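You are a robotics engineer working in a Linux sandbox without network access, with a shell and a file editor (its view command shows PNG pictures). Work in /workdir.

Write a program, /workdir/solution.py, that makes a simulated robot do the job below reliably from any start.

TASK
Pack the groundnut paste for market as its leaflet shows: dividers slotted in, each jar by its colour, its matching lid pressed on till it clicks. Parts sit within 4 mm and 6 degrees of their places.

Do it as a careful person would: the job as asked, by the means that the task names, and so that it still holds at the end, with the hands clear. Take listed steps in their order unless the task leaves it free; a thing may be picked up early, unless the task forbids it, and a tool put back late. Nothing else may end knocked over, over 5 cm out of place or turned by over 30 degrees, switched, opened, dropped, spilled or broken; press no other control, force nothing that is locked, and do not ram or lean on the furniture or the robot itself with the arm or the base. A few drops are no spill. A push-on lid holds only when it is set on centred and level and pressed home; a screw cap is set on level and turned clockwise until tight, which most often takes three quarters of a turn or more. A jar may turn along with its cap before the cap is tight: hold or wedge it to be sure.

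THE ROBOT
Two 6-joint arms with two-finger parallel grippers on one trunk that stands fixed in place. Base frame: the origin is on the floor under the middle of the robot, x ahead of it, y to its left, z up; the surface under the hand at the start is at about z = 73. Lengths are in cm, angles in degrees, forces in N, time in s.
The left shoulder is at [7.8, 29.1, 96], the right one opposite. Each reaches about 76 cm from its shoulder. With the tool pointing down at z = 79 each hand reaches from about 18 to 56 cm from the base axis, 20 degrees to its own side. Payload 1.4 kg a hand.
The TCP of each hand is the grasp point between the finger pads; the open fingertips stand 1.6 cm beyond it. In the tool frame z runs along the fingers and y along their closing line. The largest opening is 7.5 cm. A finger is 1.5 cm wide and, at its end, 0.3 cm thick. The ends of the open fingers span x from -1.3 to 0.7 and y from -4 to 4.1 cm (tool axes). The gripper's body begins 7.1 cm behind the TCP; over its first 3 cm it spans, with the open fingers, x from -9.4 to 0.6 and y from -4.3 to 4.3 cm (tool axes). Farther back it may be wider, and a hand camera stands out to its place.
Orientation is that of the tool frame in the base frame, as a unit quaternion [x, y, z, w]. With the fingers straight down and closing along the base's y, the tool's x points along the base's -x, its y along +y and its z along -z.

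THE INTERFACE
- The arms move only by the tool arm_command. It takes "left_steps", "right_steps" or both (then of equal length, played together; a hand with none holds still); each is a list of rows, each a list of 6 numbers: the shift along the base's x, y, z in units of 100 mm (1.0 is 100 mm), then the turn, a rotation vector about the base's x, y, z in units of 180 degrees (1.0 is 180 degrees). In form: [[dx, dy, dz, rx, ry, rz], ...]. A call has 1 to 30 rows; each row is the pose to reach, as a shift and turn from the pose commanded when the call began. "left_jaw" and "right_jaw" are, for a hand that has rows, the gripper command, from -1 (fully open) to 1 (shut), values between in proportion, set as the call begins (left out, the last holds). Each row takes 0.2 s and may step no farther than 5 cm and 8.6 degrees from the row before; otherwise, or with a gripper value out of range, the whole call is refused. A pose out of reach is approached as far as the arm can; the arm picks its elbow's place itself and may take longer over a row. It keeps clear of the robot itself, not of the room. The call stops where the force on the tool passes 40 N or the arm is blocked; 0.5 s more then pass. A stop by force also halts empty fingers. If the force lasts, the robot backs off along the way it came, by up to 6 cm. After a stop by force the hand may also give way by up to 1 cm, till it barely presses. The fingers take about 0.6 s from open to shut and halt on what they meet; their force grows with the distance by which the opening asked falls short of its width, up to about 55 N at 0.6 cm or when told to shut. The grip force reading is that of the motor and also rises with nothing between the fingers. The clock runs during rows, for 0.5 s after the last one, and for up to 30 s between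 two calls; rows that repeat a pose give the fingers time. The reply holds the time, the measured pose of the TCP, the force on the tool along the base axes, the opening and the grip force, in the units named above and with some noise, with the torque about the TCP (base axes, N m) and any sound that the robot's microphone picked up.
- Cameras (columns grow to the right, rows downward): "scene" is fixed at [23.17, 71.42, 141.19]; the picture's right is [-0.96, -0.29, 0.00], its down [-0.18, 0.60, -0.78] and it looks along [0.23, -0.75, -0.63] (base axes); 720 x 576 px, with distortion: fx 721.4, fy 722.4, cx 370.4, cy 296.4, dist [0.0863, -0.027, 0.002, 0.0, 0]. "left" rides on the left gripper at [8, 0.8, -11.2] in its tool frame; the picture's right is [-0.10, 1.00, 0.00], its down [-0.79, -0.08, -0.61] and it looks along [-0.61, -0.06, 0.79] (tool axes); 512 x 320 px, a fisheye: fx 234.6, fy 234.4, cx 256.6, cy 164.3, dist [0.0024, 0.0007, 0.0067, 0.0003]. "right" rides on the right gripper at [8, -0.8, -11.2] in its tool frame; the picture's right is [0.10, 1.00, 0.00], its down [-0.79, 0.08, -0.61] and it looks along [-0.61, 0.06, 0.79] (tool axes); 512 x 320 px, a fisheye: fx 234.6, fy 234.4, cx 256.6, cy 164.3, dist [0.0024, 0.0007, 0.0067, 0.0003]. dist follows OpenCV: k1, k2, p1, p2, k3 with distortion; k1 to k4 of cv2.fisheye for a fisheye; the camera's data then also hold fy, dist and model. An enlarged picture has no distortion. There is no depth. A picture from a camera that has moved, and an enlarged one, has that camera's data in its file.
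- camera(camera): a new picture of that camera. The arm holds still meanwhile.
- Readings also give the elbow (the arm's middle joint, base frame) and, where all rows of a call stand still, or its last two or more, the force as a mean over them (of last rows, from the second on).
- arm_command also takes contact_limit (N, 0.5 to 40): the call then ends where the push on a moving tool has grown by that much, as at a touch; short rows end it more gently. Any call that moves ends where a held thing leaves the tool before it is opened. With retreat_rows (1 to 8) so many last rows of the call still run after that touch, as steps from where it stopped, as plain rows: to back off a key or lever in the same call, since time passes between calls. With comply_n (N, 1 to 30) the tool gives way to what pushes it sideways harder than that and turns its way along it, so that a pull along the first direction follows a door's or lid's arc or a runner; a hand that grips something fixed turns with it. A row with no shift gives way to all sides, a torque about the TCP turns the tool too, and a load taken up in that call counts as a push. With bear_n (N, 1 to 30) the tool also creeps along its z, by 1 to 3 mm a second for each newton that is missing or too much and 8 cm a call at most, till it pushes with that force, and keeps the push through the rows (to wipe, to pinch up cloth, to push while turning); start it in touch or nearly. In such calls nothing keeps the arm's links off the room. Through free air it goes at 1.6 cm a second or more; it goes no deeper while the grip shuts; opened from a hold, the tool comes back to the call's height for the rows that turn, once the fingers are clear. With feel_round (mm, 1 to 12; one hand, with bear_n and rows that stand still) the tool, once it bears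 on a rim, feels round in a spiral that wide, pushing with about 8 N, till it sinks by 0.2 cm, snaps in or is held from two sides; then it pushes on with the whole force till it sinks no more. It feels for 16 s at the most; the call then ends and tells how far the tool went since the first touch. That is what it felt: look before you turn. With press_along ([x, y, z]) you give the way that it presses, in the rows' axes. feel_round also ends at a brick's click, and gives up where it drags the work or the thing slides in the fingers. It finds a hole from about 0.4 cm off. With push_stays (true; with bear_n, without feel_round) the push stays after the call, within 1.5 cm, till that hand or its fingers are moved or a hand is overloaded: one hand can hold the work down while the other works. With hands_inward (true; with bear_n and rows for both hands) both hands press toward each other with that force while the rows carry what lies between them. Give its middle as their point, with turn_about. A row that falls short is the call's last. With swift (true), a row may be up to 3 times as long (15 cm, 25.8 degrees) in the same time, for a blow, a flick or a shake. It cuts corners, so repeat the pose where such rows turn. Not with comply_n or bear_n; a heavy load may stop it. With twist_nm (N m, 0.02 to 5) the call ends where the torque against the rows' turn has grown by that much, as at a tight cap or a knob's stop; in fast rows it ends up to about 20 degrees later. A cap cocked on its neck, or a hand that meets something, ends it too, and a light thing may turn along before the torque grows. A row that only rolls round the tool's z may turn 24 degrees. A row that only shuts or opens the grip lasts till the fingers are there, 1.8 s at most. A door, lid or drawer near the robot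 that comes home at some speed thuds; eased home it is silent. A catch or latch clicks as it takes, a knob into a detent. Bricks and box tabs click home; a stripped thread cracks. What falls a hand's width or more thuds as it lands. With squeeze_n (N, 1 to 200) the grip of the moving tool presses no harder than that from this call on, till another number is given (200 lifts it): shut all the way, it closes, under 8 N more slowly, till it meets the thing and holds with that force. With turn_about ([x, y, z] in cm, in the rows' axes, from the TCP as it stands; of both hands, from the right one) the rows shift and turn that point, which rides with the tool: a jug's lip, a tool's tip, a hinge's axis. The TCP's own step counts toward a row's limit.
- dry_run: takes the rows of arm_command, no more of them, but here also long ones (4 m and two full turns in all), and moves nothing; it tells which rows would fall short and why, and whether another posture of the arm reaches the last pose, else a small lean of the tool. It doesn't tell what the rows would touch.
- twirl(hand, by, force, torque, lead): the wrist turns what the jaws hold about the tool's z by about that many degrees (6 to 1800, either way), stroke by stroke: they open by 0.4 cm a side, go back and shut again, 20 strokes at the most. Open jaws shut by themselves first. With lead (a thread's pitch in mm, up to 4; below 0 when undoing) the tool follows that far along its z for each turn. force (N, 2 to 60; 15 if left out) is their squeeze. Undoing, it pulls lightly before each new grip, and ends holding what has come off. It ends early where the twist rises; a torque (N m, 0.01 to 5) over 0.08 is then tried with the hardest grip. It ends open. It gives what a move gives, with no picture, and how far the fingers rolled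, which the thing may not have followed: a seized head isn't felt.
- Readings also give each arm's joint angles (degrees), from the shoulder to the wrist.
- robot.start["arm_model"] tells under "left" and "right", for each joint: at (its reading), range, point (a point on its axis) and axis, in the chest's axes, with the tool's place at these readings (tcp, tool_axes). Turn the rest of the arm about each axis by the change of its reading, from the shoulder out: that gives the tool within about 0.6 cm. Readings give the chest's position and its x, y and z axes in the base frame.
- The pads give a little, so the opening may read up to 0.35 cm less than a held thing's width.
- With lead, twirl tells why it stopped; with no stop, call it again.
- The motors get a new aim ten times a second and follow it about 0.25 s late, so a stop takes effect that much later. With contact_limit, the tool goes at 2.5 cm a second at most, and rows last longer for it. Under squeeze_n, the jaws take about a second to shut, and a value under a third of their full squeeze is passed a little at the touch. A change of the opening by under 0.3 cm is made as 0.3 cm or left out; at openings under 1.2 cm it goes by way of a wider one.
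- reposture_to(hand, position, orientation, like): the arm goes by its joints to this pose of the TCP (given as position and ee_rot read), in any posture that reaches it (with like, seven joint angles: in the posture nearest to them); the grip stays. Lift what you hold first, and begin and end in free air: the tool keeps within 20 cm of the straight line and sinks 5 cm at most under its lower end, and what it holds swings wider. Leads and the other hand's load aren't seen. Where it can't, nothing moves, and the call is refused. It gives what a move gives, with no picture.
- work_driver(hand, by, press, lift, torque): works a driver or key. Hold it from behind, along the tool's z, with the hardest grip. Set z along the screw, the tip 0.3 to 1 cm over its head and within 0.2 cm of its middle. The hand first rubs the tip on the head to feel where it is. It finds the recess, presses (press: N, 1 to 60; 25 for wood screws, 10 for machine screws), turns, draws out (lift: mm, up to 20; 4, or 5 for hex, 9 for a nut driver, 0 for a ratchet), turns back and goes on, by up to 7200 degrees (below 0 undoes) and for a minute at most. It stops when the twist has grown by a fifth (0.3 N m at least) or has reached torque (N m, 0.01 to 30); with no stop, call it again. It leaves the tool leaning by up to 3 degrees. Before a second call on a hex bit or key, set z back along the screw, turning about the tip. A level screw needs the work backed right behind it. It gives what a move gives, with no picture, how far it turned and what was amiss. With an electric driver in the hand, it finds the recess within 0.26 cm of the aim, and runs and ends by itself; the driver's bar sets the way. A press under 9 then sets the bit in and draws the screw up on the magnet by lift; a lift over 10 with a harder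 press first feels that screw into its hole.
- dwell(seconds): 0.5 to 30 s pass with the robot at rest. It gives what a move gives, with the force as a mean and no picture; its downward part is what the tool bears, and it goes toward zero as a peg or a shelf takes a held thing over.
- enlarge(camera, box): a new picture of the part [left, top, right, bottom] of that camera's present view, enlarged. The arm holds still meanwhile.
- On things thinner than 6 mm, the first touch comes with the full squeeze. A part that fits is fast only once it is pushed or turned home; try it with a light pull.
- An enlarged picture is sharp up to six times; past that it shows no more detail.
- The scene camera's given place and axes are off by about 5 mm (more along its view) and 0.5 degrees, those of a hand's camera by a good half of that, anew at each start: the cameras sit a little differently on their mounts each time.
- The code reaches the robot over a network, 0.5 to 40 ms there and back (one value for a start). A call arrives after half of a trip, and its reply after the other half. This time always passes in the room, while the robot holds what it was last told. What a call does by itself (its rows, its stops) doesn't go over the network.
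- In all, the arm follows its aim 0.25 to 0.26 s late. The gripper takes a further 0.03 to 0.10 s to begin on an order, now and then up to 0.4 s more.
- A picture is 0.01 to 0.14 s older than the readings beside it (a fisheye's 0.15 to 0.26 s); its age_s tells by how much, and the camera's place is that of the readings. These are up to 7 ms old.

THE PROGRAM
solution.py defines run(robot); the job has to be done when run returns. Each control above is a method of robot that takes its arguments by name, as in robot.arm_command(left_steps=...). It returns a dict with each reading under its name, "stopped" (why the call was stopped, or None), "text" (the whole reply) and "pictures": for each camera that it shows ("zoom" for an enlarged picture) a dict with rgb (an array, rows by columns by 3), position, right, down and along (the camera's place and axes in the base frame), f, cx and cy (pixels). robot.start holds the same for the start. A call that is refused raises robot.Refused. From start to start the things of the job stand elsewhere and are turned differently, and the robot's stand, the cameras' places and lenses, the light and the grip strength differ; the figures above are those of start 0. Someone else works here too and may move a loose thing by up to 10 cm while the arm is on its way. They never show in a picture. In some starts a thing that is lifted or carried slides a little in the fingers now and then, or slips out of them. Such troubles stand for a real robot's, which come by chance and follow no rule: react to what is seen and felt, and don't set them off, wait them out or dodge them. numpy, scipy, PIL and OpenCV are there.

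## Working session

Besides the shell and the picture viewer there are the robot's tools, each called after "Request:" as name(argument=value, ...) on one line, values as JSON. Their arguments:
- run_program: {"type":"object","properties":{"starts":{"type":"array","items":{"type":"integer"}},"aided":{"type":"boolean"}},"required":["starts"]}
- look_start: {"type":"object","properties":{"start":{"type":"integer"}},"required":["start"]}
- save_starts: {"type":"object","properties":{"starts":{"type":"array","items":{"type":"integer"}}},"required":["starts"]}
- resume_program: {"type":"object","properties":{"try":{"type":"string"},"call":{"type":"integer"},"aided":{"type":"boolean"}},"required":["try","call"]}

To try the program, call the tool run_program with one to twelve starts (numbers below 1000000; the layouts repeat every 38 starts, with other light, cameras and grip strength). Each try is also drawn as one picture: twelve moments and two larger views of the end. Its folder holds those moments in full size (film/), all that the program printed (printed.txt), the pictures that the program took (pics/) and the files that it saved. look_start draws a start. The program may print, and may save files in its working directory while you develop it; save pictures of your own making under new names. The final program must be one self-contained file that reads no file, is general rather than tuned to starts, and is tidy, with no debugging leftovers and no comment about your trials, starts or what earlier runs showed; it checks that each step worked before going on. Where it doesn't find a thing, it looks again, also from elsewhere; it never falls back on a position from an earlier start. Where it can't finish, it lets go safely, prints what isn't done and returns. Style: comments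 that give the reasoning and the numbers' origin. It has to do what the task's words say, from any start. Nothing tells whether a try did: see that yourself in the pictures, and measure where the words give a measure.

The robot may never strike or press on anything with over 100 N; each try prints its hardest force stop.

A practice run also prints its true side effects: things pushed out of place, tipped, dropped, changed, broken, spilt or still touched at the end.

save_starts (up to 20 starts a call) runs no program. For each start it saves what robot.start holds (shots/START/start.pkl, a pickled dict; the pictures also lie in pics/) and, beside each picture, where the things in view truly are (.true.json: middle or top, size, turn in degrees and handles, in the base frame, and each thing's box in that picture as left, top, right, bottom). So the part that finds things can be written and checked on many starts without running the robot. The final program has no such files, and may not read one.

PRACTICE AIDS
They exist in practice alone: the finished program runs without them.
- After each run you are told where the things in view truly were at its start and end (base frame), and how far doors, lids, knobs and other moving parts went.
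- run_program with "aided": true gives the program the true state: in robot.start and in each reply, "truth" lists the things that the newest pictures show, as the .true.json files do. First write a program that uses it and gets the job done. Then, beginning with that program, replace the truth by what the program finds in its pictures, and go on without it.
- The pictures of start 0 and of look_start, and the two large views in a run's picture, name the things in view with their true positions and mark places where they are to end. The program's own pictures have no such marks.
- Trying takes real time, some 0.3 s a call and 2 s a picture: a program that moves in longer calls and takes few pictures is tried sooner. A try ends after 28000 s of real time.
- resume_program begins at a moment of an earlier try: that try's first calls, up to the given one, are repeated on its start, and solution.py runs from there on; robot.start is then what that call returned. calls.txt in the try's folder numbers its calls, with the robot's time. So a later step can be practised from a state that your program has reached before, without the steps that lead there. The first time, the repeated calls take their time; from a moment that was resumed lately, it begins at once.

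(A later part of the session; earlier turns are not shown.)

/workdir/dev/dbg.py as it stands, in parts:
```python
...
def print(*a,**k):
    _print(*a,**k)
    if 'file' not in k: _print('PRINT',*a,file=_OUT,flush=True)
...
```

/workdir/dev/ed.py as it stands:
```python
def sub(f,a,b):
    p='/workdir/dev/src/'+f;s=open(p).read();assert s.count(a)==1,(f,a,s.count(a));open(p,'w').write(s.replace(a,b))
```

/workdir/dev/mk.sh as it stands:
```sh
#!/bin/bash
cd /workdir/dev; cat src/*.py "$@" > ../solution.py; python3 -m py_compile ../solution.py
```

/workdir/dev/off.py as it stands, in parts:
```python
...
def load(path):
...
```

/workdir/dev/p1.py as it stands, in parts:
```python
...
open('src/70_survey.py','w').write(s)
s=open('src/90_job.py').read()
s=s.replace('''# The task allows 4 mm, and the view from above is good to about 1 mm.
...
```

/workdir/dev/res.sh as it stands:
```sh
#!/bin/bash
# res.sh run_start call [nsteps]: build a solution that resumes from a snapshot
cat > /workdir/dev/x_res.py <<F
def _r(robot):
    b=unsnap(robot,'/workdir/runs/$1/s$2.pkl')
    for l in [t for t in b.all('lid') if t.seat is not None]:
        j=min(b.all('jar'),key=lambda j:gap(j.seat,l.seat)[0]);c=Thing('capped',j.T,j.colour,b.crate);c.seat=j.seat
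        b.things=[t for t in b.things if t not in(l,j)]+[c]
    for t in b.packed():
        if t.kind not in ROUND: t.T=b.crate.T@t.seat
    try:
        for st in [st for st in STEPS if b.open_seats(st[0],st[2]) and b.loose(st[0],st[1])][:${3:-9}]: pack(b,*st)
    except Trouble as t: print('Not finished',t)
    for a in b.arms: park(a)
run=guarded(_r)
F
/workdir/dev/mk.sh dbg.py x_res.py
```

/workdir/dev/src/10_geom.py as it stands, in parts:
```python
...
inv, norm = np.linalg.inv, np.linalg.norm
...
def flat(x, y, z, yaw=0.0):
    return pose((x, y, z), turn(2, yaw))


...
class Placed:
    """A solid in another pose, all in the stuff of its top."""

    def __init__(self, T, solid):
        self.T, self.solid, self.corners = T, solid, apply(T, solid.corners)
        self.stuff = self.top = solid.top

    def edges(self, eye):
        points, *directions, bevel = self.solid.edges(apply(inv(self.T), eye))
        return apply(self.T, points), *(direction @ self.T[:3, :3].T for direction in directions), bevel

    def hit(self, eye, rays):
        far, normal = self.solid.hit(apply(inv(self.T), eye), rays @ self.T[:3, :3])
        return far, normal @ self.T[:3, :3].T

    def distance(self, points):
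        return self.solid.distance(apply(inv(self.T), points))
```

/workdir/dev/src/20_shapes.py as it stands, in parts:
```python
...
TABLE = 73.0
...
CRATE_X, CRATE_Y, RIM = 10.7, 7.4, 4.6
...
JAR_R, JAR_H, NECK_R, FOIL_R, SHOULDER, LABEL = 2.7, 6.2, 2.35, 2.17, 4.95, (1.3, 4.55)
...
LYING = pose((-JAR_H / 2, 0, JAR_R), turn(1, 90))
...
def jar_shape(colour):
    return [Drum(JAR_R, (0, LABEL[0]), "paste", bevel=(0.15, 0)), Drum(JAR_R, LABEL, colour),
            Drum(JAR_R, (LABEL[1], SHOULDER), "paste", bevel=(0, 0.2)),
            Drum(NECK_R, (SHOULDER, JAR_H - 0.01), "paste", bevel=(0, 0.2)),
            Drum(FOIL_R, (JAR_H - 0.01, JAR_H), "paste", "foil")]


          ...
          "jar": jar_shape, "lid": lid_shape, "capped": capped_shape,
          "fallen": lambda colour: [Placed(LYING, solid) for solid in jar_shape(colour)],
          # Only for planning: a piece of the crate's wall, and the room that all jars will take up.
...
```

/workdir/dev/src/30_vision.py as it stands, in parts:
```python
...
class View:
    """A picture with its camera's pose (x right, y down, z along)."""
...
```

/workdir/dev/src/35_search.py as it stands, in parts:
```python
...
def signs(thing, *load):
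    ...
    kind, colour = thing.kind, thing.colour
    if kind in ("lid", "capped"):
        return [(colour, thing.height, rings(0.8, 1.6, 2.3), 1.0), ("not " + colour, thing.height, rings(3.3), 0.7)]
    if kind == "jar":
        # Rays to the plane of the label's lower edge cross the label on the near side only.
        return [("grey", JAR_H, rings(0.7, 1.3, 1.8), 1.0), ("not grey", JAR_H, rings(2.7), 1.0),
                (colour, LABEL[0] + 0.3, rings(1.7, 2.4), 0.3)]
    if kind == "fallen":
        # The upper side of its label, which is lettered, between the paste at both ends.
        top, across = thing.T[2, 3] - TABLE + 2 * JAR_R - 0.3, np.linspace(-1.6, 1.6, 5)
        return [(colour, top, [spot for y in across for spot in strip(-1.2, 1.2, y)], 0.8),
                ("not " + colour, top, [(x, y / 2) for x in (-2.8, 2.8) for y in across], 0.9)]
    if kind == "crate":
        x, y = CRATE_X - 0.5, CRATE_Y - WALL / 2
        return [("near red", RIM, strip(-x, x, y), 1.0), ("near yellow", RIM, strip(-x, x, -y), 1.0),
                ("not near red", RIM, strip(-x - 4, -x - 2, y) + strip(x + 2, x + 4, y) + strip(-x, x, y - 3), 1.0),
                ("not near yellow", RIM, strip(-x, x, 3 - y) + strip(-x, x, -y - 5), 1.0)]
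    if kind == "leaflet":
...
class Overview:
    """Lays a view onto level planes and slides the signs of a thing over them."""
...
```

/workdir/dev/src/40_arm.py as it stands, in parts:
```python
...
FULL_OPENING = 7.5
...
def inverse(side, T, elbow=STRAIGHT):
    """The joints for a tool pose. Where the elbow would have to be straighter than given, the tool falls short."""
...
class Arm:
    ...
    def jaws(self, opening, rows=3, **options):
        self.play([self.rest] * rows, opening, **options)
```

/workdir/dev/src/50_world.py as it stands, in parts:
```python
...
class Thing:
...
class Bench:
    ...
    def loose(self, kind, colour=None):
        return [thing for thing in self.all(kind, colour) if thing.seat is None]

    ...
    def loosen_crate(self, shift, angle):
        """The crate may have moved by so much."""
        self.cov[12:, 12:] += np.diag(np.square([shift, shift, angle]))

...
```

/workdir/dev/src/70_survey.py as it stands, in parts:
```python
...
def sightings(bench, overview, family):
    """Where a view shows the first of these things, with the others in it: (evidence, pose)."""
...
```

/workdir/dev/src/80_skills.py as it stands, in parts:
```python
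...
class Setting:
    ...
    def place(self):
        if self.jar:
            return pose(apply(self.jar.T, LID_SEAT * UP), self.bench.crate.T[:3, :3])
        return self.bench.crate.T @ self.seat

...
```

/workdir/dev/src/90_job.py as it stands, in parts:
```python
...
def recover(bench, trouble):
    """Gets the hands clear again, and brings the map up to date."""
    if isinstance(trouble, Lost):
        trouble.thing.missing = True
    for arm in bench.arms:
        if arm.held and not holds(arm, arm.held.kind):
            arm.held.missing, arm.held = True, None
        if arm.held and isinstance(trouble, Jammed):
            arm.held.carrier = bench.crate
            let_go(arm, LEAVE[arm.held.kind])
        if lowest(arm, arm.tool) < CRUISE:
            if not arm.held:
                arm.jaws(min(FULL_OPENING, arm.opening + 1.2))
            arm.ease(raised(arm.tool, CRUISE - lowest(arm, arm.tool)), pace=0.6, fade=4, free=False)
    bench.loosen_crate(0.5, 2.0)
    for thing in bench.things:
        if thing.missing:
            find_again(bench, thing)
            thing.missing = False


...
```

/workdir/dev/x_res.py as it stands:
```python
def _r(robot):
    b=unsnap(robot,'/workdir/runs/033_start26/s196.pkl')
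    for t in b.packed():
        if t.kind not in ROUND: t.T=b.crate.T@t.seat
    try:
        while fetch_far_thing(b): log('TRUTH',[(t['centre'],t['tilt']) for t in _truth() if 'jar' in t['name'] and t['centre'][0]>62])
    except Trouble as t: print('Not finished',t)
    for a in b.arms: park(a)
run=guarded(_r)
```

View /workdir/dev/v/a.png

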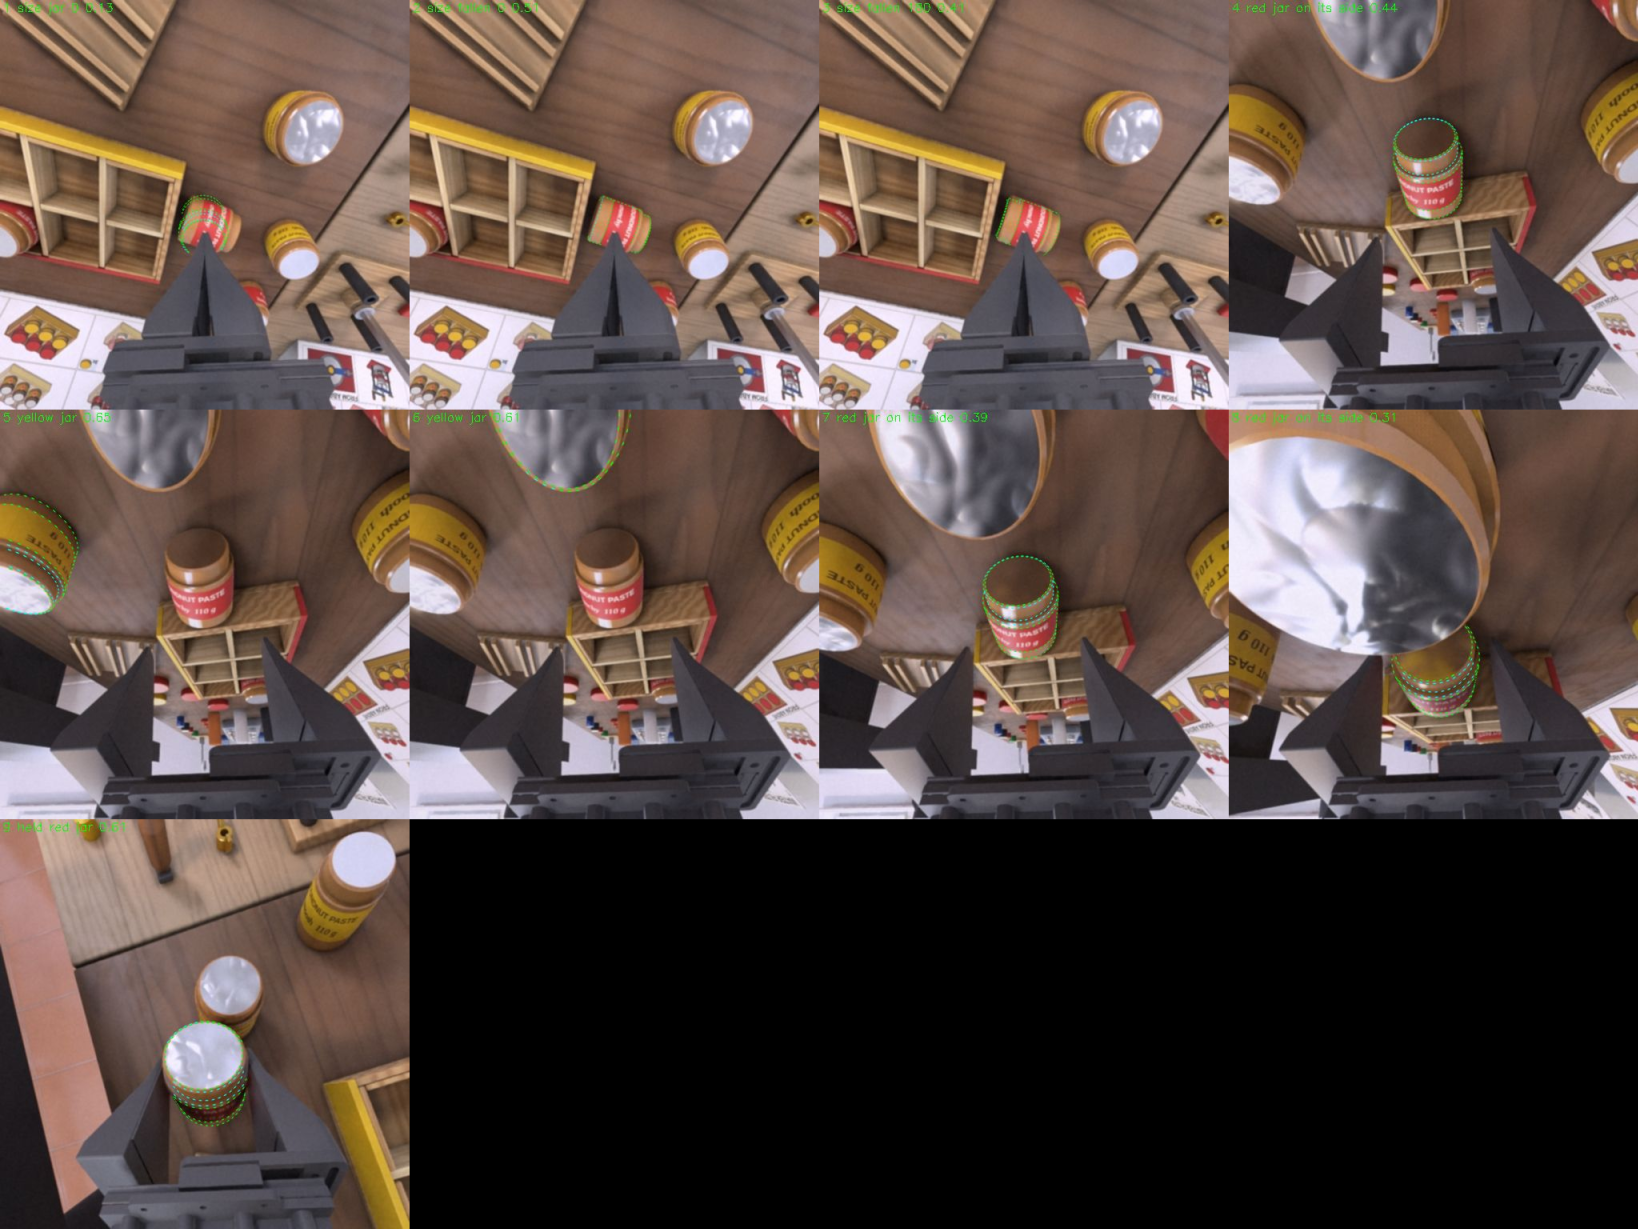

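```bash
cd /workdir/dev; cat > t_ed.py <<'EOF'
from ed import sub
sub('10_geom.py','''    """A solid in another pose, all in the stuff of its top."""''','''    """A solid in another pose, all in the stuff of its side."""''')
sub('10_geom.py','''        self.stuff = self.top = solid.top
''','''        self.stuff = self.top = solid.stuff
''')
sub('20_shapes.py','''          "fallen": lambda colour: [Placed(LYING, solid) for solid in jar_shape(colour)],''','''          # The foil of a lying jar mirrors the brown table.
          "fallen": lambda colour: [Placed(LYING, solid) for solid in jar_shape(colour)[:4]],''')
sub('90_job.py','''pace=0.6, fade=4, free=False)
    bench.loosen_crate(0.5, 2.0)
''','''pace=0.6, fade=4, free=False)
        if not arm.held:
            arm.jaws(FULL_OPENING)
    bench.loosen_crate(0.5, 2.0)
''')
EOF
python3 t_ed.py; cat lib.py | head -20; cat > t_f.py <<'EOF'
from off import *
import json
run='/workdir/runs/039_start20'
b=load(run+'/s217.pkl')
sought=b.loose('jar','red');b.things=[t for t in b.things if t not in sought]
fs=sorted([f for f in glob.glob(run+'/pics/*.json') if 'zoom' not in f and int(os.path.basename(f).split('_')[0])>260],key=lambda f:int(os.path.basename(f).split('_')[0]))[:13]
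for f in fs:
    p=json.load(open(f));v=View(dict(p,rgb=cv2.imread(f[:-4]+'png')[:,:,::-1]))
    if 'scene' not in f:
        a=b.arms['right' in f];v.joints=inverse(a.side,v.T@inv(a.given_mount));a.opening=0.1 if a.side>0 else 7.5;a.place(v)
    o=Overview(v);s=os.path.basename(f)
    for k,z in (('jar',0),('fallen',0),('fallen',RIM)):
        FITS.clear();m=Thing(k,flat(0,0,TABLE+z),'red')
        r=sightings(b,o,[m])
        s+=f' | {k[0]}{z:.0f} '+' '.join(f'{e:.2f}({T[0,3]:.0f},{T[1,3]:.0f})' for e,T in r)+' /'+' '.join(f'{x[1].score:.2f}({x[1].pivot[0]:.0f},{x[1].pivot[1]:.0f})' for x in FITS if k!='jar')
    print(s)
EOF
python3 t_f.py
```

```text
import glob,os,sys
from util import *
for _f in sorted(glob.glob('/workdir/dev/src/*.py')): exec(compile(open(_f).read(),_f,'exec'),globals())
np.set_printoptions(precision=2,suppress=True,linewidth=170)
def overlay(view,bodies,others=(),k=1.0,im=None,col=None):
    if im is None:
        im=np.clip(view.rgb[:,:,::-1],0,255).astype('uint8').copy()
        if k!=1: im=cv2.resize(im,None,fx=k,fy=k,interpolation=cv2.INTER_CUBIC)
    o=Outline(view,bodies,others)
    if len(o.points):
        px,n,l,_=o.linearise(np.eye(4),np.zeros(3))
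        for p,nn,ll,c in zip(px,n,l,o.coloured):
            t=np.array([-nn[1],nn[0]])*min(ll*.2,3);a=((p-t+.5)*k-.5)*16;b=((p+t+.5)*k-.5)*16
            cv2.line(im,tuple(a.astype(int)),tuple(b.astype(int)),col or((0,255,0) if c else (255,255,0)),1,16,4)
    return im
def tool_of(r,h): return pose(r[h+'_position'],Rotation.from_quat(r[h+'_ee_rot']).as_matrix())
def true_pose(t): return flat(t['centre'][0],t['centre'][1],t['foot_top_z'][0],t['yaw'])
269_left.json | j0 0.99(56,32) / | f0  /0.15(28,-0) 0.14(34,-7) 0.19(38,-15) 0.31(42,22) 0.22(51,30) 0.18(33,-37) | f5  /0.12(27,1) 0.15(32,-4) 0.23(35,-11) 0.27(39,21) 0.24(47,29) 0.13(37,50)
272_left.json | j0 1.00(56,32) / | f0 0.50(45,22) /0.15(31,-1) 0.13(36,-8) 0.19(40,-14) 0.52(43,22) | f5  /0.23(30,3) 0.21(35,-3) 0.25(39,-10) 0.23(42,22) 0.41(65,-5) 0.37(65,-8)
275_left.json | j0 0.97(56,32) / | f0 0.28(44,22) /0.14(35,-9) 0.15(39,-16) 0.47(43,21) 0.25(52,29) | f5  /0.14(30,-1) 0.17(34,-7) 0.22(38,-14) 0.35(41,20) 0.20(49,26) 0.09(39,48)
279_right.json | j0  / | f0 0.28(44,21) /0.13(34,-11) 0.12(38,-19) 0.47(42,21) 0.00(51,27) 0.16(33,-46) | f5  /0.11(27,-4) 0.23(29,48) 0.12(32,-10) 0.16(35,-17) 0.06(47,23) 0.41(39,18)
282_right.json | j0 0.95(56,31) / | f0  /0.25(52,26) 0.14(40,49) | f5  /0.15(30,-7) 0.09(34,-13) 0.14(37,-20) 0.16(39,41) 0.34(40,45) 0.31(41,48)
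287_right.json | j0 0.96(56,32) / | f0 0.14(45,21) /0.15(38,-18) 0.44(43,21) 0.19(52,27) 0.17(34,-46) | f5  /0.11(28,-4) 0.21(30,48) 0.08(33,-10) 0.15(37,-17) 0.22(48,23) 0.10(37,45)
291_left.json | j0 0.23(55,32) / | f0  /0.13(30,-1) 0.17(35,-5) 0.22(40,-17) 0.41(42,22) | f5 0.08(63,-6) 0.14(65,4) /0.19(29,4) 0.22(33,-0) 0.19(37,-8) 0.33(40,23) 0.42(63,-5) 0.44(65,5)
294_left.json | j0 0.80(56,32) / | f0  /0.11(34,-9) 0.16(38,-17) 0.41(42,21) 0.24(51,29) 0.16(33,-34) | f5  /0.10(28,-2) 0.18(32,-7) 0.19(36,-15) 0.17(37,48) 0.26(40,19) 0.17(47,26)
297_left.json | j0 0.99(56,32) / | f0 0.54(45,22) /0.13(36,-7) 0.12(40,-15) 0.53(44,22) 0.20(53,29) | f5  /0.24(36,-5) 0.17(39,-12) 0.27(42,21) 0.11(41,49) 0.30(65,-7) 0.15(50,27)
301_right.json | j0 0.94(55,31) / | f0  /0.19(51,25) 0.10(41,49) | f5  /0.16(29,-8) 0.09(34,-14) 0.15(37,-21) 0.12(39,40) 0.40(39,44) 0.38(40,48)
305_right.json | j0  / | f0  /0.11(34,-9) 0.15(38,-17) 0.16(33,-39) 0.14(33,-34) 0.25(41,21) | f5  /0.16(27,-3) 0.34(30,50) 0.12(32,-8) 0.15(35,-15) 0.11(37,47) 0.08(41,46)
308_right.json | j0 0.96(56,31) / | f0  /0.39(44,21) 0.18(52,26) 0.16(34,-47) 0.13(34,-36) | f5  /0.17(34,-11) 0.14(37,-18) 0.19(39,42) 0.37(40,48) 0.22(49,22) 0.24(41,17)
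310_scene.json | j0 0.94(56,30) / | f0 0.97(44,21) /0.64(44,20) 0.09(34,-39) | f5 0.96(44,19) /0.13(29,-5) 0.11(34,-13) 0.15(39,-21) 0.64(43,19) 0.10(33,-38) 0.17(42,-21)
```

```bash
cd /workdir/dev; cat > t_ed.py <<'EOF'
from ed import sub
sub('35_search.py','''        # The upper side of its label, which is lettered, between the paste at both ends.
        top, across = thing.T[2, 3] - TABLE + 2 * JAR_R - 0.3, np.linspace(-1.6, 1.6, 5)''','''        # Its lettered label, between the paste at both ends, seems to lie a little over its axis.
        top, across = thing.T[2, 3] - TABLE + JAR_R + 1, np.linspace(-1.6, 1.6, 5)''')
EOF
python3 t_ed.py; python3 t_f.py | sed 's/| f5.*\/.*//'
```

```text
269_left.json | j0 0.99(56,32) / | f0  /0.11(29,-1) 0.24(33,-45) 0.27(33,-40) 0.12(34,-8) 0.15(38,-16) 
272_left.json | j0 1.00(56,32) / | f0 0.50(45,22) /0.15(36,-7) 0.14(40,-15) 0.53(44,22) 0.11(35,-33) 
275_left.json | j0 0.97(56,32) / | f0 0.49(44,22) /0.22(34,-41) 0.14(35,-9) 0.17(40,-17) 0.52(44,22) 
279_right.json | j0  / | f0  /0.16(38,-19) 0.20(43,22) 0.08(52,29) 0.14(34,-42) 
282_right.json | j0 0.95(56,31) / | f0  /0.40(44,22) 0.25(53,27) 0.14(34,-49) 
287_right.json | j0 0.96(56,32) / | f0 0.37(45,22) /0.49(44,22) 0.25(53,29) 0.19(34,-47) 
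291_left.json | j0 0.23(55,32) / | f0 0.50(44,22) /0.17(30,0) 0.16(35,-6) 0.22(39,-15) 0.52(43,22) 
294_left.json | j0 0.80(56,32) / | f0  /0.23(34,-41) 0.16(33,-36) 0.14(34,-9) 0.15(38,-18) 
297_left.json | j0 0.99(56,32) / | f0 0.51(45,22) /0.16(41,-16) 0.53(44,22) 0.26(54,30) 
301_right.json | j0 0.94(55,31) / | f0 0.33(44,21) /0.48(44,22) 0.27(52,28) 
305_right.json | j0  / | f0  /0.17(34,-36) 0.15(34,-10) 0.15(39,-18) 0.21(34,-41) 
308_right.json | j0 0.96(56,31) / | f0  /0.21(35,-48) 0.29(44,22) 0.28(53,28) 0.17(35,-43) 
310_scene.json | j0 0.94(56,30) / | f0 0.97(44,21) /0.64(45,21) 0.12(34,-40) 
```

```bash
cd /workdir/dev; ./res.sh 039_start18 46 2
```

```text
(no output)
```

Request:
resume_program(try="039_start18", call=46, aided=true)

```text
start 18: the program ran to its end; ended at 1229 s after 601 calls; force stops 0; side effects: pc rack tipped; pc rack on the floor; picture: runs/042_start18/film.png
truly, at the start (base frame, cm): market crate middle [54.6, 6.5, 75.3], turned -90.0 degrees; long divider middle [42.0, 1.2, 75.6], turned -71.0 degrees; short divider middle [34.1, -1.5, 75.6], turned -71.0 degrees; short divider middle [38.0, -0.2, 75.6], turned -71.0 degrees; smooth paste jar middle [68.3, 9.6, 76.1], turned 159.0 degrees; smooth paste jar middle [54.5, 31.9, 76.1], turned -85.0 degrees; smooth paste jar middle [38.3, 20.9, 76.1], turned -137.0 degrees; crunchy paste jar middle [63.5, 25.6, 76.1], turned -39.0 degrees; crunchy paste jar middle [50.9, 23.3, 76.1], turned -96.0 degrees; crunchy paste jar middle [39.4, 31.2, 76.1], turned 168.0 degrees; jar lid middle [74.8, -23.7, 73.8], turned 113.0 degrees; jar lid middle [68.5, -2.3, 73.8], turned -179.0 degrees; jar lid middle [38.1, -24.4, 73.8], turned -109.0 degrees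; jar lid middle [61.7, -12.2, 73.8], turned -149.0 degrees; jar lid middle [58.9, -21.0, 73.8], turned -161.0 degrees; jar lid middle [40.6, -15.7, 73.8], turned 75.0 degrees
truly, at the end (base frame, cm): market crate middle [44.7, 8.6, 75.3], turned -106.0 degrees; long divider middle [44.7, 8.6, 75.6], turned -106.0 degrees; short divider middle [45.7, 11.8, 75.6], turned -16.0 degrees; short divider middle [43.7, 5.4, 75.6], turned -16.0 degrees; smooth paste jar middle [68.3, 9.6, 76.1], turned 159.0 degrees; smooth paste jar middle [54.5, 31.9, 76.1], turned -85.0 degrees; smooth paste jar middle [37.8, 21.1, 76.1], turned -137.0 degrees; crunchy paste jar middle [63.5, 25.6, 76.1], turned -39.0 degrees; crunchy paste jar middle [50.9, 23.3, 76.1], turned -96.0 degrees; crunchy paste jar middle [39.4, 31.2, 76.1], turned 168.0 degrees; jar lid middle [74.8, -23.7, 73.8], turned 113.0 degrees; jar lid middle [68.5, -2.3, 73.8], turned -179.0 degrees; jar lid middle [38.1, -24.4, 73.8], turned -109.0 degrees; jar lid middle [61.7, -12.2, 73.8], turned -149.0 degrees; jar lid middle [58.9, -21.0, 73.8], turned -161.0 degrees; jar lid middle [40.6, -15.7, 73.8], turned 75.0 degrees
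Trouble: the crate has moved by 3 cm and 9 degrees.
Trouble: the short divider stands 0.7 cm too high.
Trouble: the crate has moved by 4 cm and 2 degrees.
```

```bash
cd /workdir/dev; cut -c1-230 /workdir/runs/042_start18/log.txt | head -120
```

```text
PLAN long divider [42.09  2.37] [0. 0.] left 19 -5.0 -70 1.8 call 46
    [1] rack score 0.82 n 458 z 0.8 [-0.04 -0.01 -0.37 -0.14 -0.66  0.15]
    [2] long divider score 0.96 n 133 z 0.9 [-0.13  0.12  0.24  0.15  0.12 -0.06]
    [3] long divider score 0.88 n 115 z 0.4 [0.02 0.08 0.09 0.05 0.02 0.02]
  take miss [ 0.25 -0.01  0.23]
  grip 0.52
    [4] held long divider score 0.71 n 54 z 1.3 [-0.03  0.95 -0.09  0.05 -0.01  0.04]
    [5] crate0 score 0.74 n 647 z 0.8 [-0.01  0.22 -0.2  -0.08 -0.03 -0.04]
    [6] held long divider score 0.75 n 99 z 1.7 [ 0.03  1.58  0.1   0.01 -0.01  0.01]
     misfit [ 0.02 -0.09  9.3   0.01  0.2   8.73] 2.1 TRUE [0.  0.1 9. ] tilt 2 dz 0.7 EST [0.07 0.01 9.01] 64
    [7] crate0 score 0.75 n 601 z 0.8 [-0.02  0.16 -0.19 -0.01 -0.06  0.08]
    [8] held long divider score 0.75 n 147 z 0.5 [ 0.02  0.31  0.06  0.01 -0.   -0.02]
     misfit [-0.1  -0.51  5.86 -0.11 -0.58  5.58] 1.1 TRUE [-0.1 -0.4  5.7] tilt 1 dz 0.4 EST [-0.08 -0.52  5.72] 67
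    [9] crate0 score 0.72 n 596 z 0.3 [-0.03  0.12 -0.06  0.01  0.01  0.01]
    [10] held long divider score 0.71 n 134 z 0.3 [ 0.    0.08  0.01  0.01 -0.   -0.02]
     misfit [0.23 0.28 5.08 0.23 0.25 5.04] 0.9 TRUE [0.2 0.3 5. ] tilt 1 dz 0.1 EST [0.23 0.24 5.06] 70
    [11] crate0 score 0.70 n 563 z 0.4 [ 0.04  0.08  0.17 -0.04  0.02 -0.04]
     misfit [0.5  0.27 3.36 0.5  0.11 3.65] 1.0 TRUE [0.4 0.3 3.5] tilt 2 dz 0.5 EST [0.47 0.17 3.51] 73
    [12] crate0 score 0.73 n 578 z 0.5 [-0.03  0.07  0.14 -0.01  0.08  0.01]
    [13] held long divider score 0.70 n 53 z 0.6 [ 0.01 -0.6   0.02  0.01  0.   -0.01]
     misfit [-0.04 -0.27  4.5  -0.04 -0.36  4.57] 0.2 TRUE [-0.1 -0.2  4.5] tilt 0 dz 0.1 EST [-0.05 -0.32  4.54] 77
    [14] crate0 score 0.73 n 583 z 0.6 [-0.01  0.03 -0.   -0.06 -0.08  0.05]
    [15] held long divider score 0.72 n 104 z 0.1 [ 0.   -0.12  0.    0.    0.   -0.  ]
     misfit [-0.12 -0.24  4.65 -0.12 -0.27  4.65] 0.3 TRUE [-0.2 -0.2  4.6] tilt 1 dz -0.0 EST [-0.12 -0.24  4.65] 80
    [16] crate0 score 0.72 n 571 z 0.7 [-0.07  0.09 -0.23 -0.01  0.11  0.03]
     misfit [ 0.15 -0.07  2.95  0.15 -0.    2.95] 0.3 TRUE [0.  0.  2.3] tilt 5 dz 1.6 EST [ 0.15 -0.05  2.95] 83
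    [17] crate0 score 0.68 n 481 z 1.7 [ 0.03 -0.11 -0.65  0.19 -0.3   0.01]
     misfit [ 0.21 -0.08  0.29  0.2   0.16  0.8 ] 1.5 TRUE [0.1 0.  0.1] tilt 1 dz 0.3 EST [0.16 0.04 0.54] 87
    [18] crate0 score 0.68 n 475 z 1.0 [ 0.18 -0.04 -0.07  0.14 -0.1  -0.1 ]
     misfit [ 0.19 -0.02  0.14  0.19  0.07  0.39] 0.7 TRUE [ 0.1  0.  -0. ] tilt 0 dz 0.0 EST [0.17 0.02 0.27] 90
    [19] crate0 score 0.73 n 626 z 1.2 [-0.11  0.22 -0.03  0.16  0.13  0.01]
    [20] long divider score 0.91 n 104 z 2.0 [ 0.45 -0.    0.12  0.01  0.05 -0.32]
  DONE long divider [ 0.13 -0.03 -0.1   0.13  0.1  -0.01] 165.5
    [21] crate0 score 0.83 n 616 z 1.4 [0.33 0.38 0.2  0.01 0.14 0.01]
    [22] crate0 score 0.81 n 606 z 1.0 [-0.05  0.23  0.04 -0.14  0.04  0.06]
    [23] crate0 score 0.82 n 667 z 1.3 [-0.42 -0.18  0.03 -0.01 -0.11  0.07]
    [24] long divider score 0.80 n 270 z 1.4 [-0.04 -0.   -0.    0.07 -0.01  0.03]
INSPECT 
  CHECK long divider [0.01 0.07 0.02 0.01 0.07 0.03]
PLAN short divider [34.06 -1.16] [3.3 0. ] left 19 -2.6 -70 1.1 call 108
    [25] rack score 0.79 n 380 z 1.5 [-0.49  0.25 -0.19  0.06 -0.35  0.1 ]
    [26] short divider score 0.89 n 89 z 0.5 [-0.02  0.06  0.16 -0.    0.12 -0.02]
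    [27] short divider score 0.76 n 77 z 0.4 [-0.02 -0.1   0.11  0.03 -0.01 -0.03]
  take miss [ 0.03  0.06 -0.14]
  grip 0.52
    [28] held short divider score 0.69 n 36 z 0.8 [ 0.03 -0.35  0.1   0.03 -0.01  0.01]
    [29] crate0 score 0.88 n 852 z 1.7 [-0.27 -0.19  0.33  0.24  0.07  0.04]
    [30] held short divider score 0.64 n 62 z 0.3 [0.01 0.   0.04 0.01 0.01 0.  ]
     misfit [-0.22 -0.33  9.54 -0.23 -0.68  9.68] 0.9 TRUE [-0.33 -0.51  9.4 ] tilt 2 dz 0.4 EST [-0.24 -0.48  9.61] 126
    [31] crate0 score 0.88 n 752 z 1.6 [-0.43 -0.33  0.05  0.12 -0.09  0.14]
    [32] held short divider score 0.64 n 92 z 0.2 [-0.    0.06 -0.01  0.01  0.01 -0.  ]
     misfit [-0.24  0.17  5.83 -0.24  0.13  5.63] 1.1 TRUE [-0.34  0.09  5.5 ] tilt 3 dz 0.7 EST [-0.22  0.13  5.73] 129
    [33] crate0 score 0.86 n 703 z 1.1 [-0.36 -0.26  0.05  0.04 -0.02  0.06]
    [34] held short divider score 0.62 n 87 z 0.6 [-0.02  0.49 -0.07  0.01  0.01 -0.  ]
     misfit [-0.16 -0.    4.61 -0.16 -0.    4.37] 1.1 TRUE [-0.24 -0.1   4.3 ] tilt 2 dz 0.6 EST [-0.13 -0.01  4.49] 132
    [35] crate0 score 0.85 n 677 z 0.9 [-0.26 -0.15 -0.16  0.01  0.09 -0.05]
     misfit [ 0.36 -0.31  3.59  0.35 -0.24  3.82] 1.0 TRUE [ 0.36 -0.29  3.6 ] tilt 2 dz 0.4 EST [ 0.32 -0.26  3.7 ] 135
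    [36] crate0 score 0.85 n 714 z 1.3 [-0.17 -0.18 -0.48 -0.11 -0.02  0.03]
    [37] held short divider score 0.67 n 34 z 0.5 [ 0.02 -0.31  0.06 -0.    0.   -0.01]
     misfit [ 0.01 -0.07  4.83  0.01 -0.    4.92] 0.5 TRUE [-0.04 -0.    4.8 ] tilt 1 dz 0.2 EST [-0.   -0.03  4.87] 139
    [38] crate0 score 0.85 n 683 z 1.8 [-0.24 -0.1  -0.83 -0.27  0.05 -0.03]
     misfit [0.29 0.02 3.55 0.29 0.17 3.81] 1.1 TRUE [0.32 0.01 3.6 ] tilt 2 dz 0.4 EST [0.25 0.1  3.68] 142
    [39] crate0 score 0.85 n 690 z 1.2 [-0.12 -0.11 -0.36 -0.15 -0.07  0.02]
    [40] held short divider score 0.65 n 32 z 0.3 [ 0.02  0.05  0.05  0.   -0.    0.  ]
     misfit [-0.21  0.16  4.71 -0.21  0.18  4.66] 0.2 TRUE [-0.19  0.09  4.6 ] tilt 1 dz 0.2 EST [-0.2   0.17  4.68] 146
    [41] crate0 score 0.84 n 655 z 1.0 [-0.11 -0.09 -0.25 -0.21  0.06 -0.02]
     misfit [-0.13  0.09  3.15 -0.13  0.13  3.21] 0.3 TRUE [-0.19  0.09  3.1 ] tilt 1 dz 0.2 EST [-0.14  0.11  3.18] 149
    [42] crate0 score 0.82 n 627 z 2.6 [-0.17 -0.02  1.18  0.35 -0.24 -0.15]
     misfit [ 0.7   0.03  2.36  0.68 -0.2   3.1 ] 3.2 TRUE [ 0.66 -0.09  2.9 ] tilt 9 dz 2.0 EST [ 0.59 -0.06  2.73] 152
    [43] crate0 score 0.82 n 642 z 5.6 [-0.17 -0.04  1.61  1.08 -0.67 -0.08]
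     misfit [ 0.41  0.14  1.99  0.38 -0.05  2.78] 3.5 TRUE [0.4 0.  2.6] tilt 11 dz 2.4 EST [0.29 0.07 2.38] 155
    [44] crate0 score 0.80 n 579 z 6.2 [-0.07 -0.05 -0.18  1.34 -0.82 -0.01]
     misfit [0.19 0.04 1.4  0.18 0.2  1.91] 2.4 TRUE [0.2 0.1 2.1] tilt 15 dz 3.3 EST [0.12 0.15 1.66] 158
    [45] crate0 score 0.85 n 671 z 2.8 [-0.04 -0.04 -0.14  0.34 -0.62 -0.04]
     misfit [ 0.63 -0.04  3.6   0.63  0.01  3.85] 1.3 TRUE [ 0.7 -0.1  4.2] tilt 14 dz 3.1 EST [0.59 0.   3.72] 161
    [46] crate0 score 0.86 n 694 z 1.1 [-0.04 -0.06 -0.36  0.02 -0.18  0.02]
    [47] held short divider score 0.39 n 18 z 0.6 [ 0.02 -0.14  0.06 -0.03  0.01 -0.01]
     misfit [-0.03  0.08  4.73 -0.03  0.2   4.74] 0.3 TRUE [0.26 0.1  5.  ] tilt 13 dz 3.0 EST [-0.03  0.13  4.73] 165
    [48] crate0 score 0.88 n 807 z 0.6 [ 0.07  0.14 -0.13  0.04 -0.02  0.05]
    [49] held short divider score 0.54 n 49 z 1.3 [ 0.06 -0.52  0.18 -0.05 -0.   -0.02]
     misfit [-0.3   0.29  7.93 -0.3   0.36  8.15] 0.9 TRUE [-0.15  0.3   8.2 ] tilt 13 dz 3.0 EST [-0.33  0.32  8.04] 169
    [50] crate0 score 0.88 n 761 z 0.4 [ 0.12  0.1  -0.07  0.02  0.01 -0.03]
    [51] held short divider score 0.64 n 85 z 1.5 [ 0.08 -0.71  0.25 -0.   -0.01 -0.01]
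     misfit [-0.15  0.18  6.65 -0.15  0.17  6.91] 1.2 TRUE [-0.04  0.1   6.9 ] tilt 13 dz 2.9 EST [-0.18  0.19  6.78] 172
    [52] crate0 score 0.88 n 780 z 2.4 [ 0.08  0.16 -0.88 -0.27 -0.02 -0.08]
    [53] held short divider score 0.59 n 83 z 0.8 [ 0.04 -0.41  0.12  0.01  0.    0.  ]
     misfit [ 0.38 -0.29  6.03  0.37 -0.16  6.4 ] 1.8 TRUE [ 0.46 -0.19  6.3 ] tilt 13 dz 2.9 EST [ 0.32 -0.2   6.21] 176
    [54] crate0 score 0.88 n 789 z 1.8 [ 0.05  0.08 -0.57 -0.19  0.12 -0.  ]
    [55] held short divider score 0.58 n 81 z 0.4 [ 0.02 -0.17  0.06  0.01  0.   -0.  ]
     misfit [-0.72  0.38  8.06 -0.72  0.49  8.17] 0.5 TRUE [-0.55  0.49  8.2 ] tilt 11 dz 2.5 EST [-0.73  0.44  8.11] 180
    [56] crate0 score 0.88 n 749 z 1.3 [ 0.01 -0.02 -0.45 -0.15 -0.05  0.01]
    [57] held short divider score 0.61 n 82 z 0.1 [ 0.   -0.1   0.01  0.   -0.   -0.  ]
     misfit [-0.43  0.49  6.24 -0.43  0.51  6.25] 0.2 TRUE [-0.25  0.5   6.4 ] tilt 11 dz 2.4 EST [-0.44  0.49  6.24] 183
    [58] crate0 score 0.87 n 716 z 7.0 [-0.02 -0.15 -2.29 -0.83  0.16  0.07]
    [59] held short divider score 0.66 n 86 z 0.2 [ 0.   -0.12  0.    0.01 -0.    0.  ]
     misfit [ 0.17 -0.12  3.4   0.16  0.33  3.11] 1.4 TRUE [0.32 0.11 3.4 ] tilt 9 dz 2.1 EST [0.21 0.09 3.26] 187
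    [60] crate1 score 0.86 n 695 z 3.7 [-0.01 -0.12 -3.64 -1.07  0.41  0.03]
    [61] held short divider score 0.63 n 84 z 0.2 [ 0.   -0.14  0.01 -0.   -0.    0.  ]
     misfit [ 0.16 -0.32  4.64  0.15  0.2   4.52] 0.6 TRUE [ 0.3  -0.09  4.7 ] tilt 10 dz 2.3 EST [ 0.17 -0.07  4.58] 190
    [62] crate0 score 0.85 n 665 z 8.0 [-0.02 -0.18 -5.03 -1.38  0.61  0.02]
     misfit [ 0.19 -0.6   3.62  0.19 -0.15  3.53] 0.4 TRUE [ 0.42 -0.38  3.8 ] tilt 11 dz 2.5 EST [ 0.2  -0.37  3.57] 193
    [63] crate0 score 0.86 n 792 z 4.7 [-0.08 -0.02 -1.82 -0.6   0.19  0.13]
    [64] held short divider score 0.49 n 22 z 0.4 [-0.   -0.01 -0.01 -0.03  0.01 -0.  ]
     misfit [ 0.22 -0.06  7.69  0.22  0.15  7.64] 0.2 TRUE [0.36 0.02 7.8 ] tilt 11 dz 2.5 EST [0.23 0.04 7.67] 198
    [65] crate0 score 0.56 n 521 z 3.3 [ 0.02  0.67 -1.26 -0.75 -0.45 -0.39]
    [66] held short divider score 0.86 n 107 z 2.6 [ -0.01 -10.9   -0.02   0.05  -0.     0.2 ]
    [67] crate0 score 0.86 n 784 z 2.4 [-0.08  0.01 -0.79 -0.25  0.15  0.1 ]
    [68] held short divider score 0.63 n 27 z 0.7 [-0.01  0.01 -0.05  0.01 -0.04 -0.  ]
     misfit [ 0.88 -0.12  6.89  0.63  0.1   9.42] 10.9 TRUE [0.46 0.03 8.  ] tilt 12 dz 2.6 EST [ 0.42 -0.02  8.12] 205
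    [69] crate0 score 0.85 n 670 z 2.1 [-0.42 -0.15 -0.63 -0.2   0.09  0.07]
    [70] held short divider score 0.64 n 54 z 0.3 [-0.   -0.06 -0.05  0.01 -0.    0.  ]
     misfit [-2.48  0.94  5.21 -2.48  1.01  4.93] 1.4 TRUE [-2.41  1.04  4.9 ] tilt 1 dz 0.1 EST [-2.44  0.96  5.07] 209
    [71] crate0 score 0.86 n 687 z 1.9 [-0.39 -0.15 -0.54 -0.19  0.05  0.03]
    [72] held short divider score 0.69 n 87 z 0.6 [-0.01  0.09 -0.11 -0.    0.01 -0.  ]
     misfit [-1.88  0.66  4.34 -1.88  0.68  4.3 ] 0.2 TRUE [-1.87  0.82  4.2 ] tilt 1 dz 0.2 EST [-1.88  0.68  4.32] 212
    [73] crate0 score 0.87 n 671 z 1.6 [-0.44 -0.13 -0.29 -0.11  0.13  0.02]
    [74] held short divider score 0.77 n 107 z 1.3 [-0.02  0.34 -0.25 -0.    0.02 -0.  ]
     misfit [-2.07  0.79  4.04 -2.07  0.88  3.84] 0.8 TRUE [-1.99  0.9   3.8 ] tilt 0 dz 0.1 EST [-2.05  0.83  3.94] 215
    [75] crate0 score 0.86 n 746 z 1.3 [-0.17  0.01 -0.36 -0.15 -0.09 -0.08]
    [76] held short divider score 0.76 n 111 z 0.8 [-0.02  0.03 -0.15 -0.    0.   -0.01]
```

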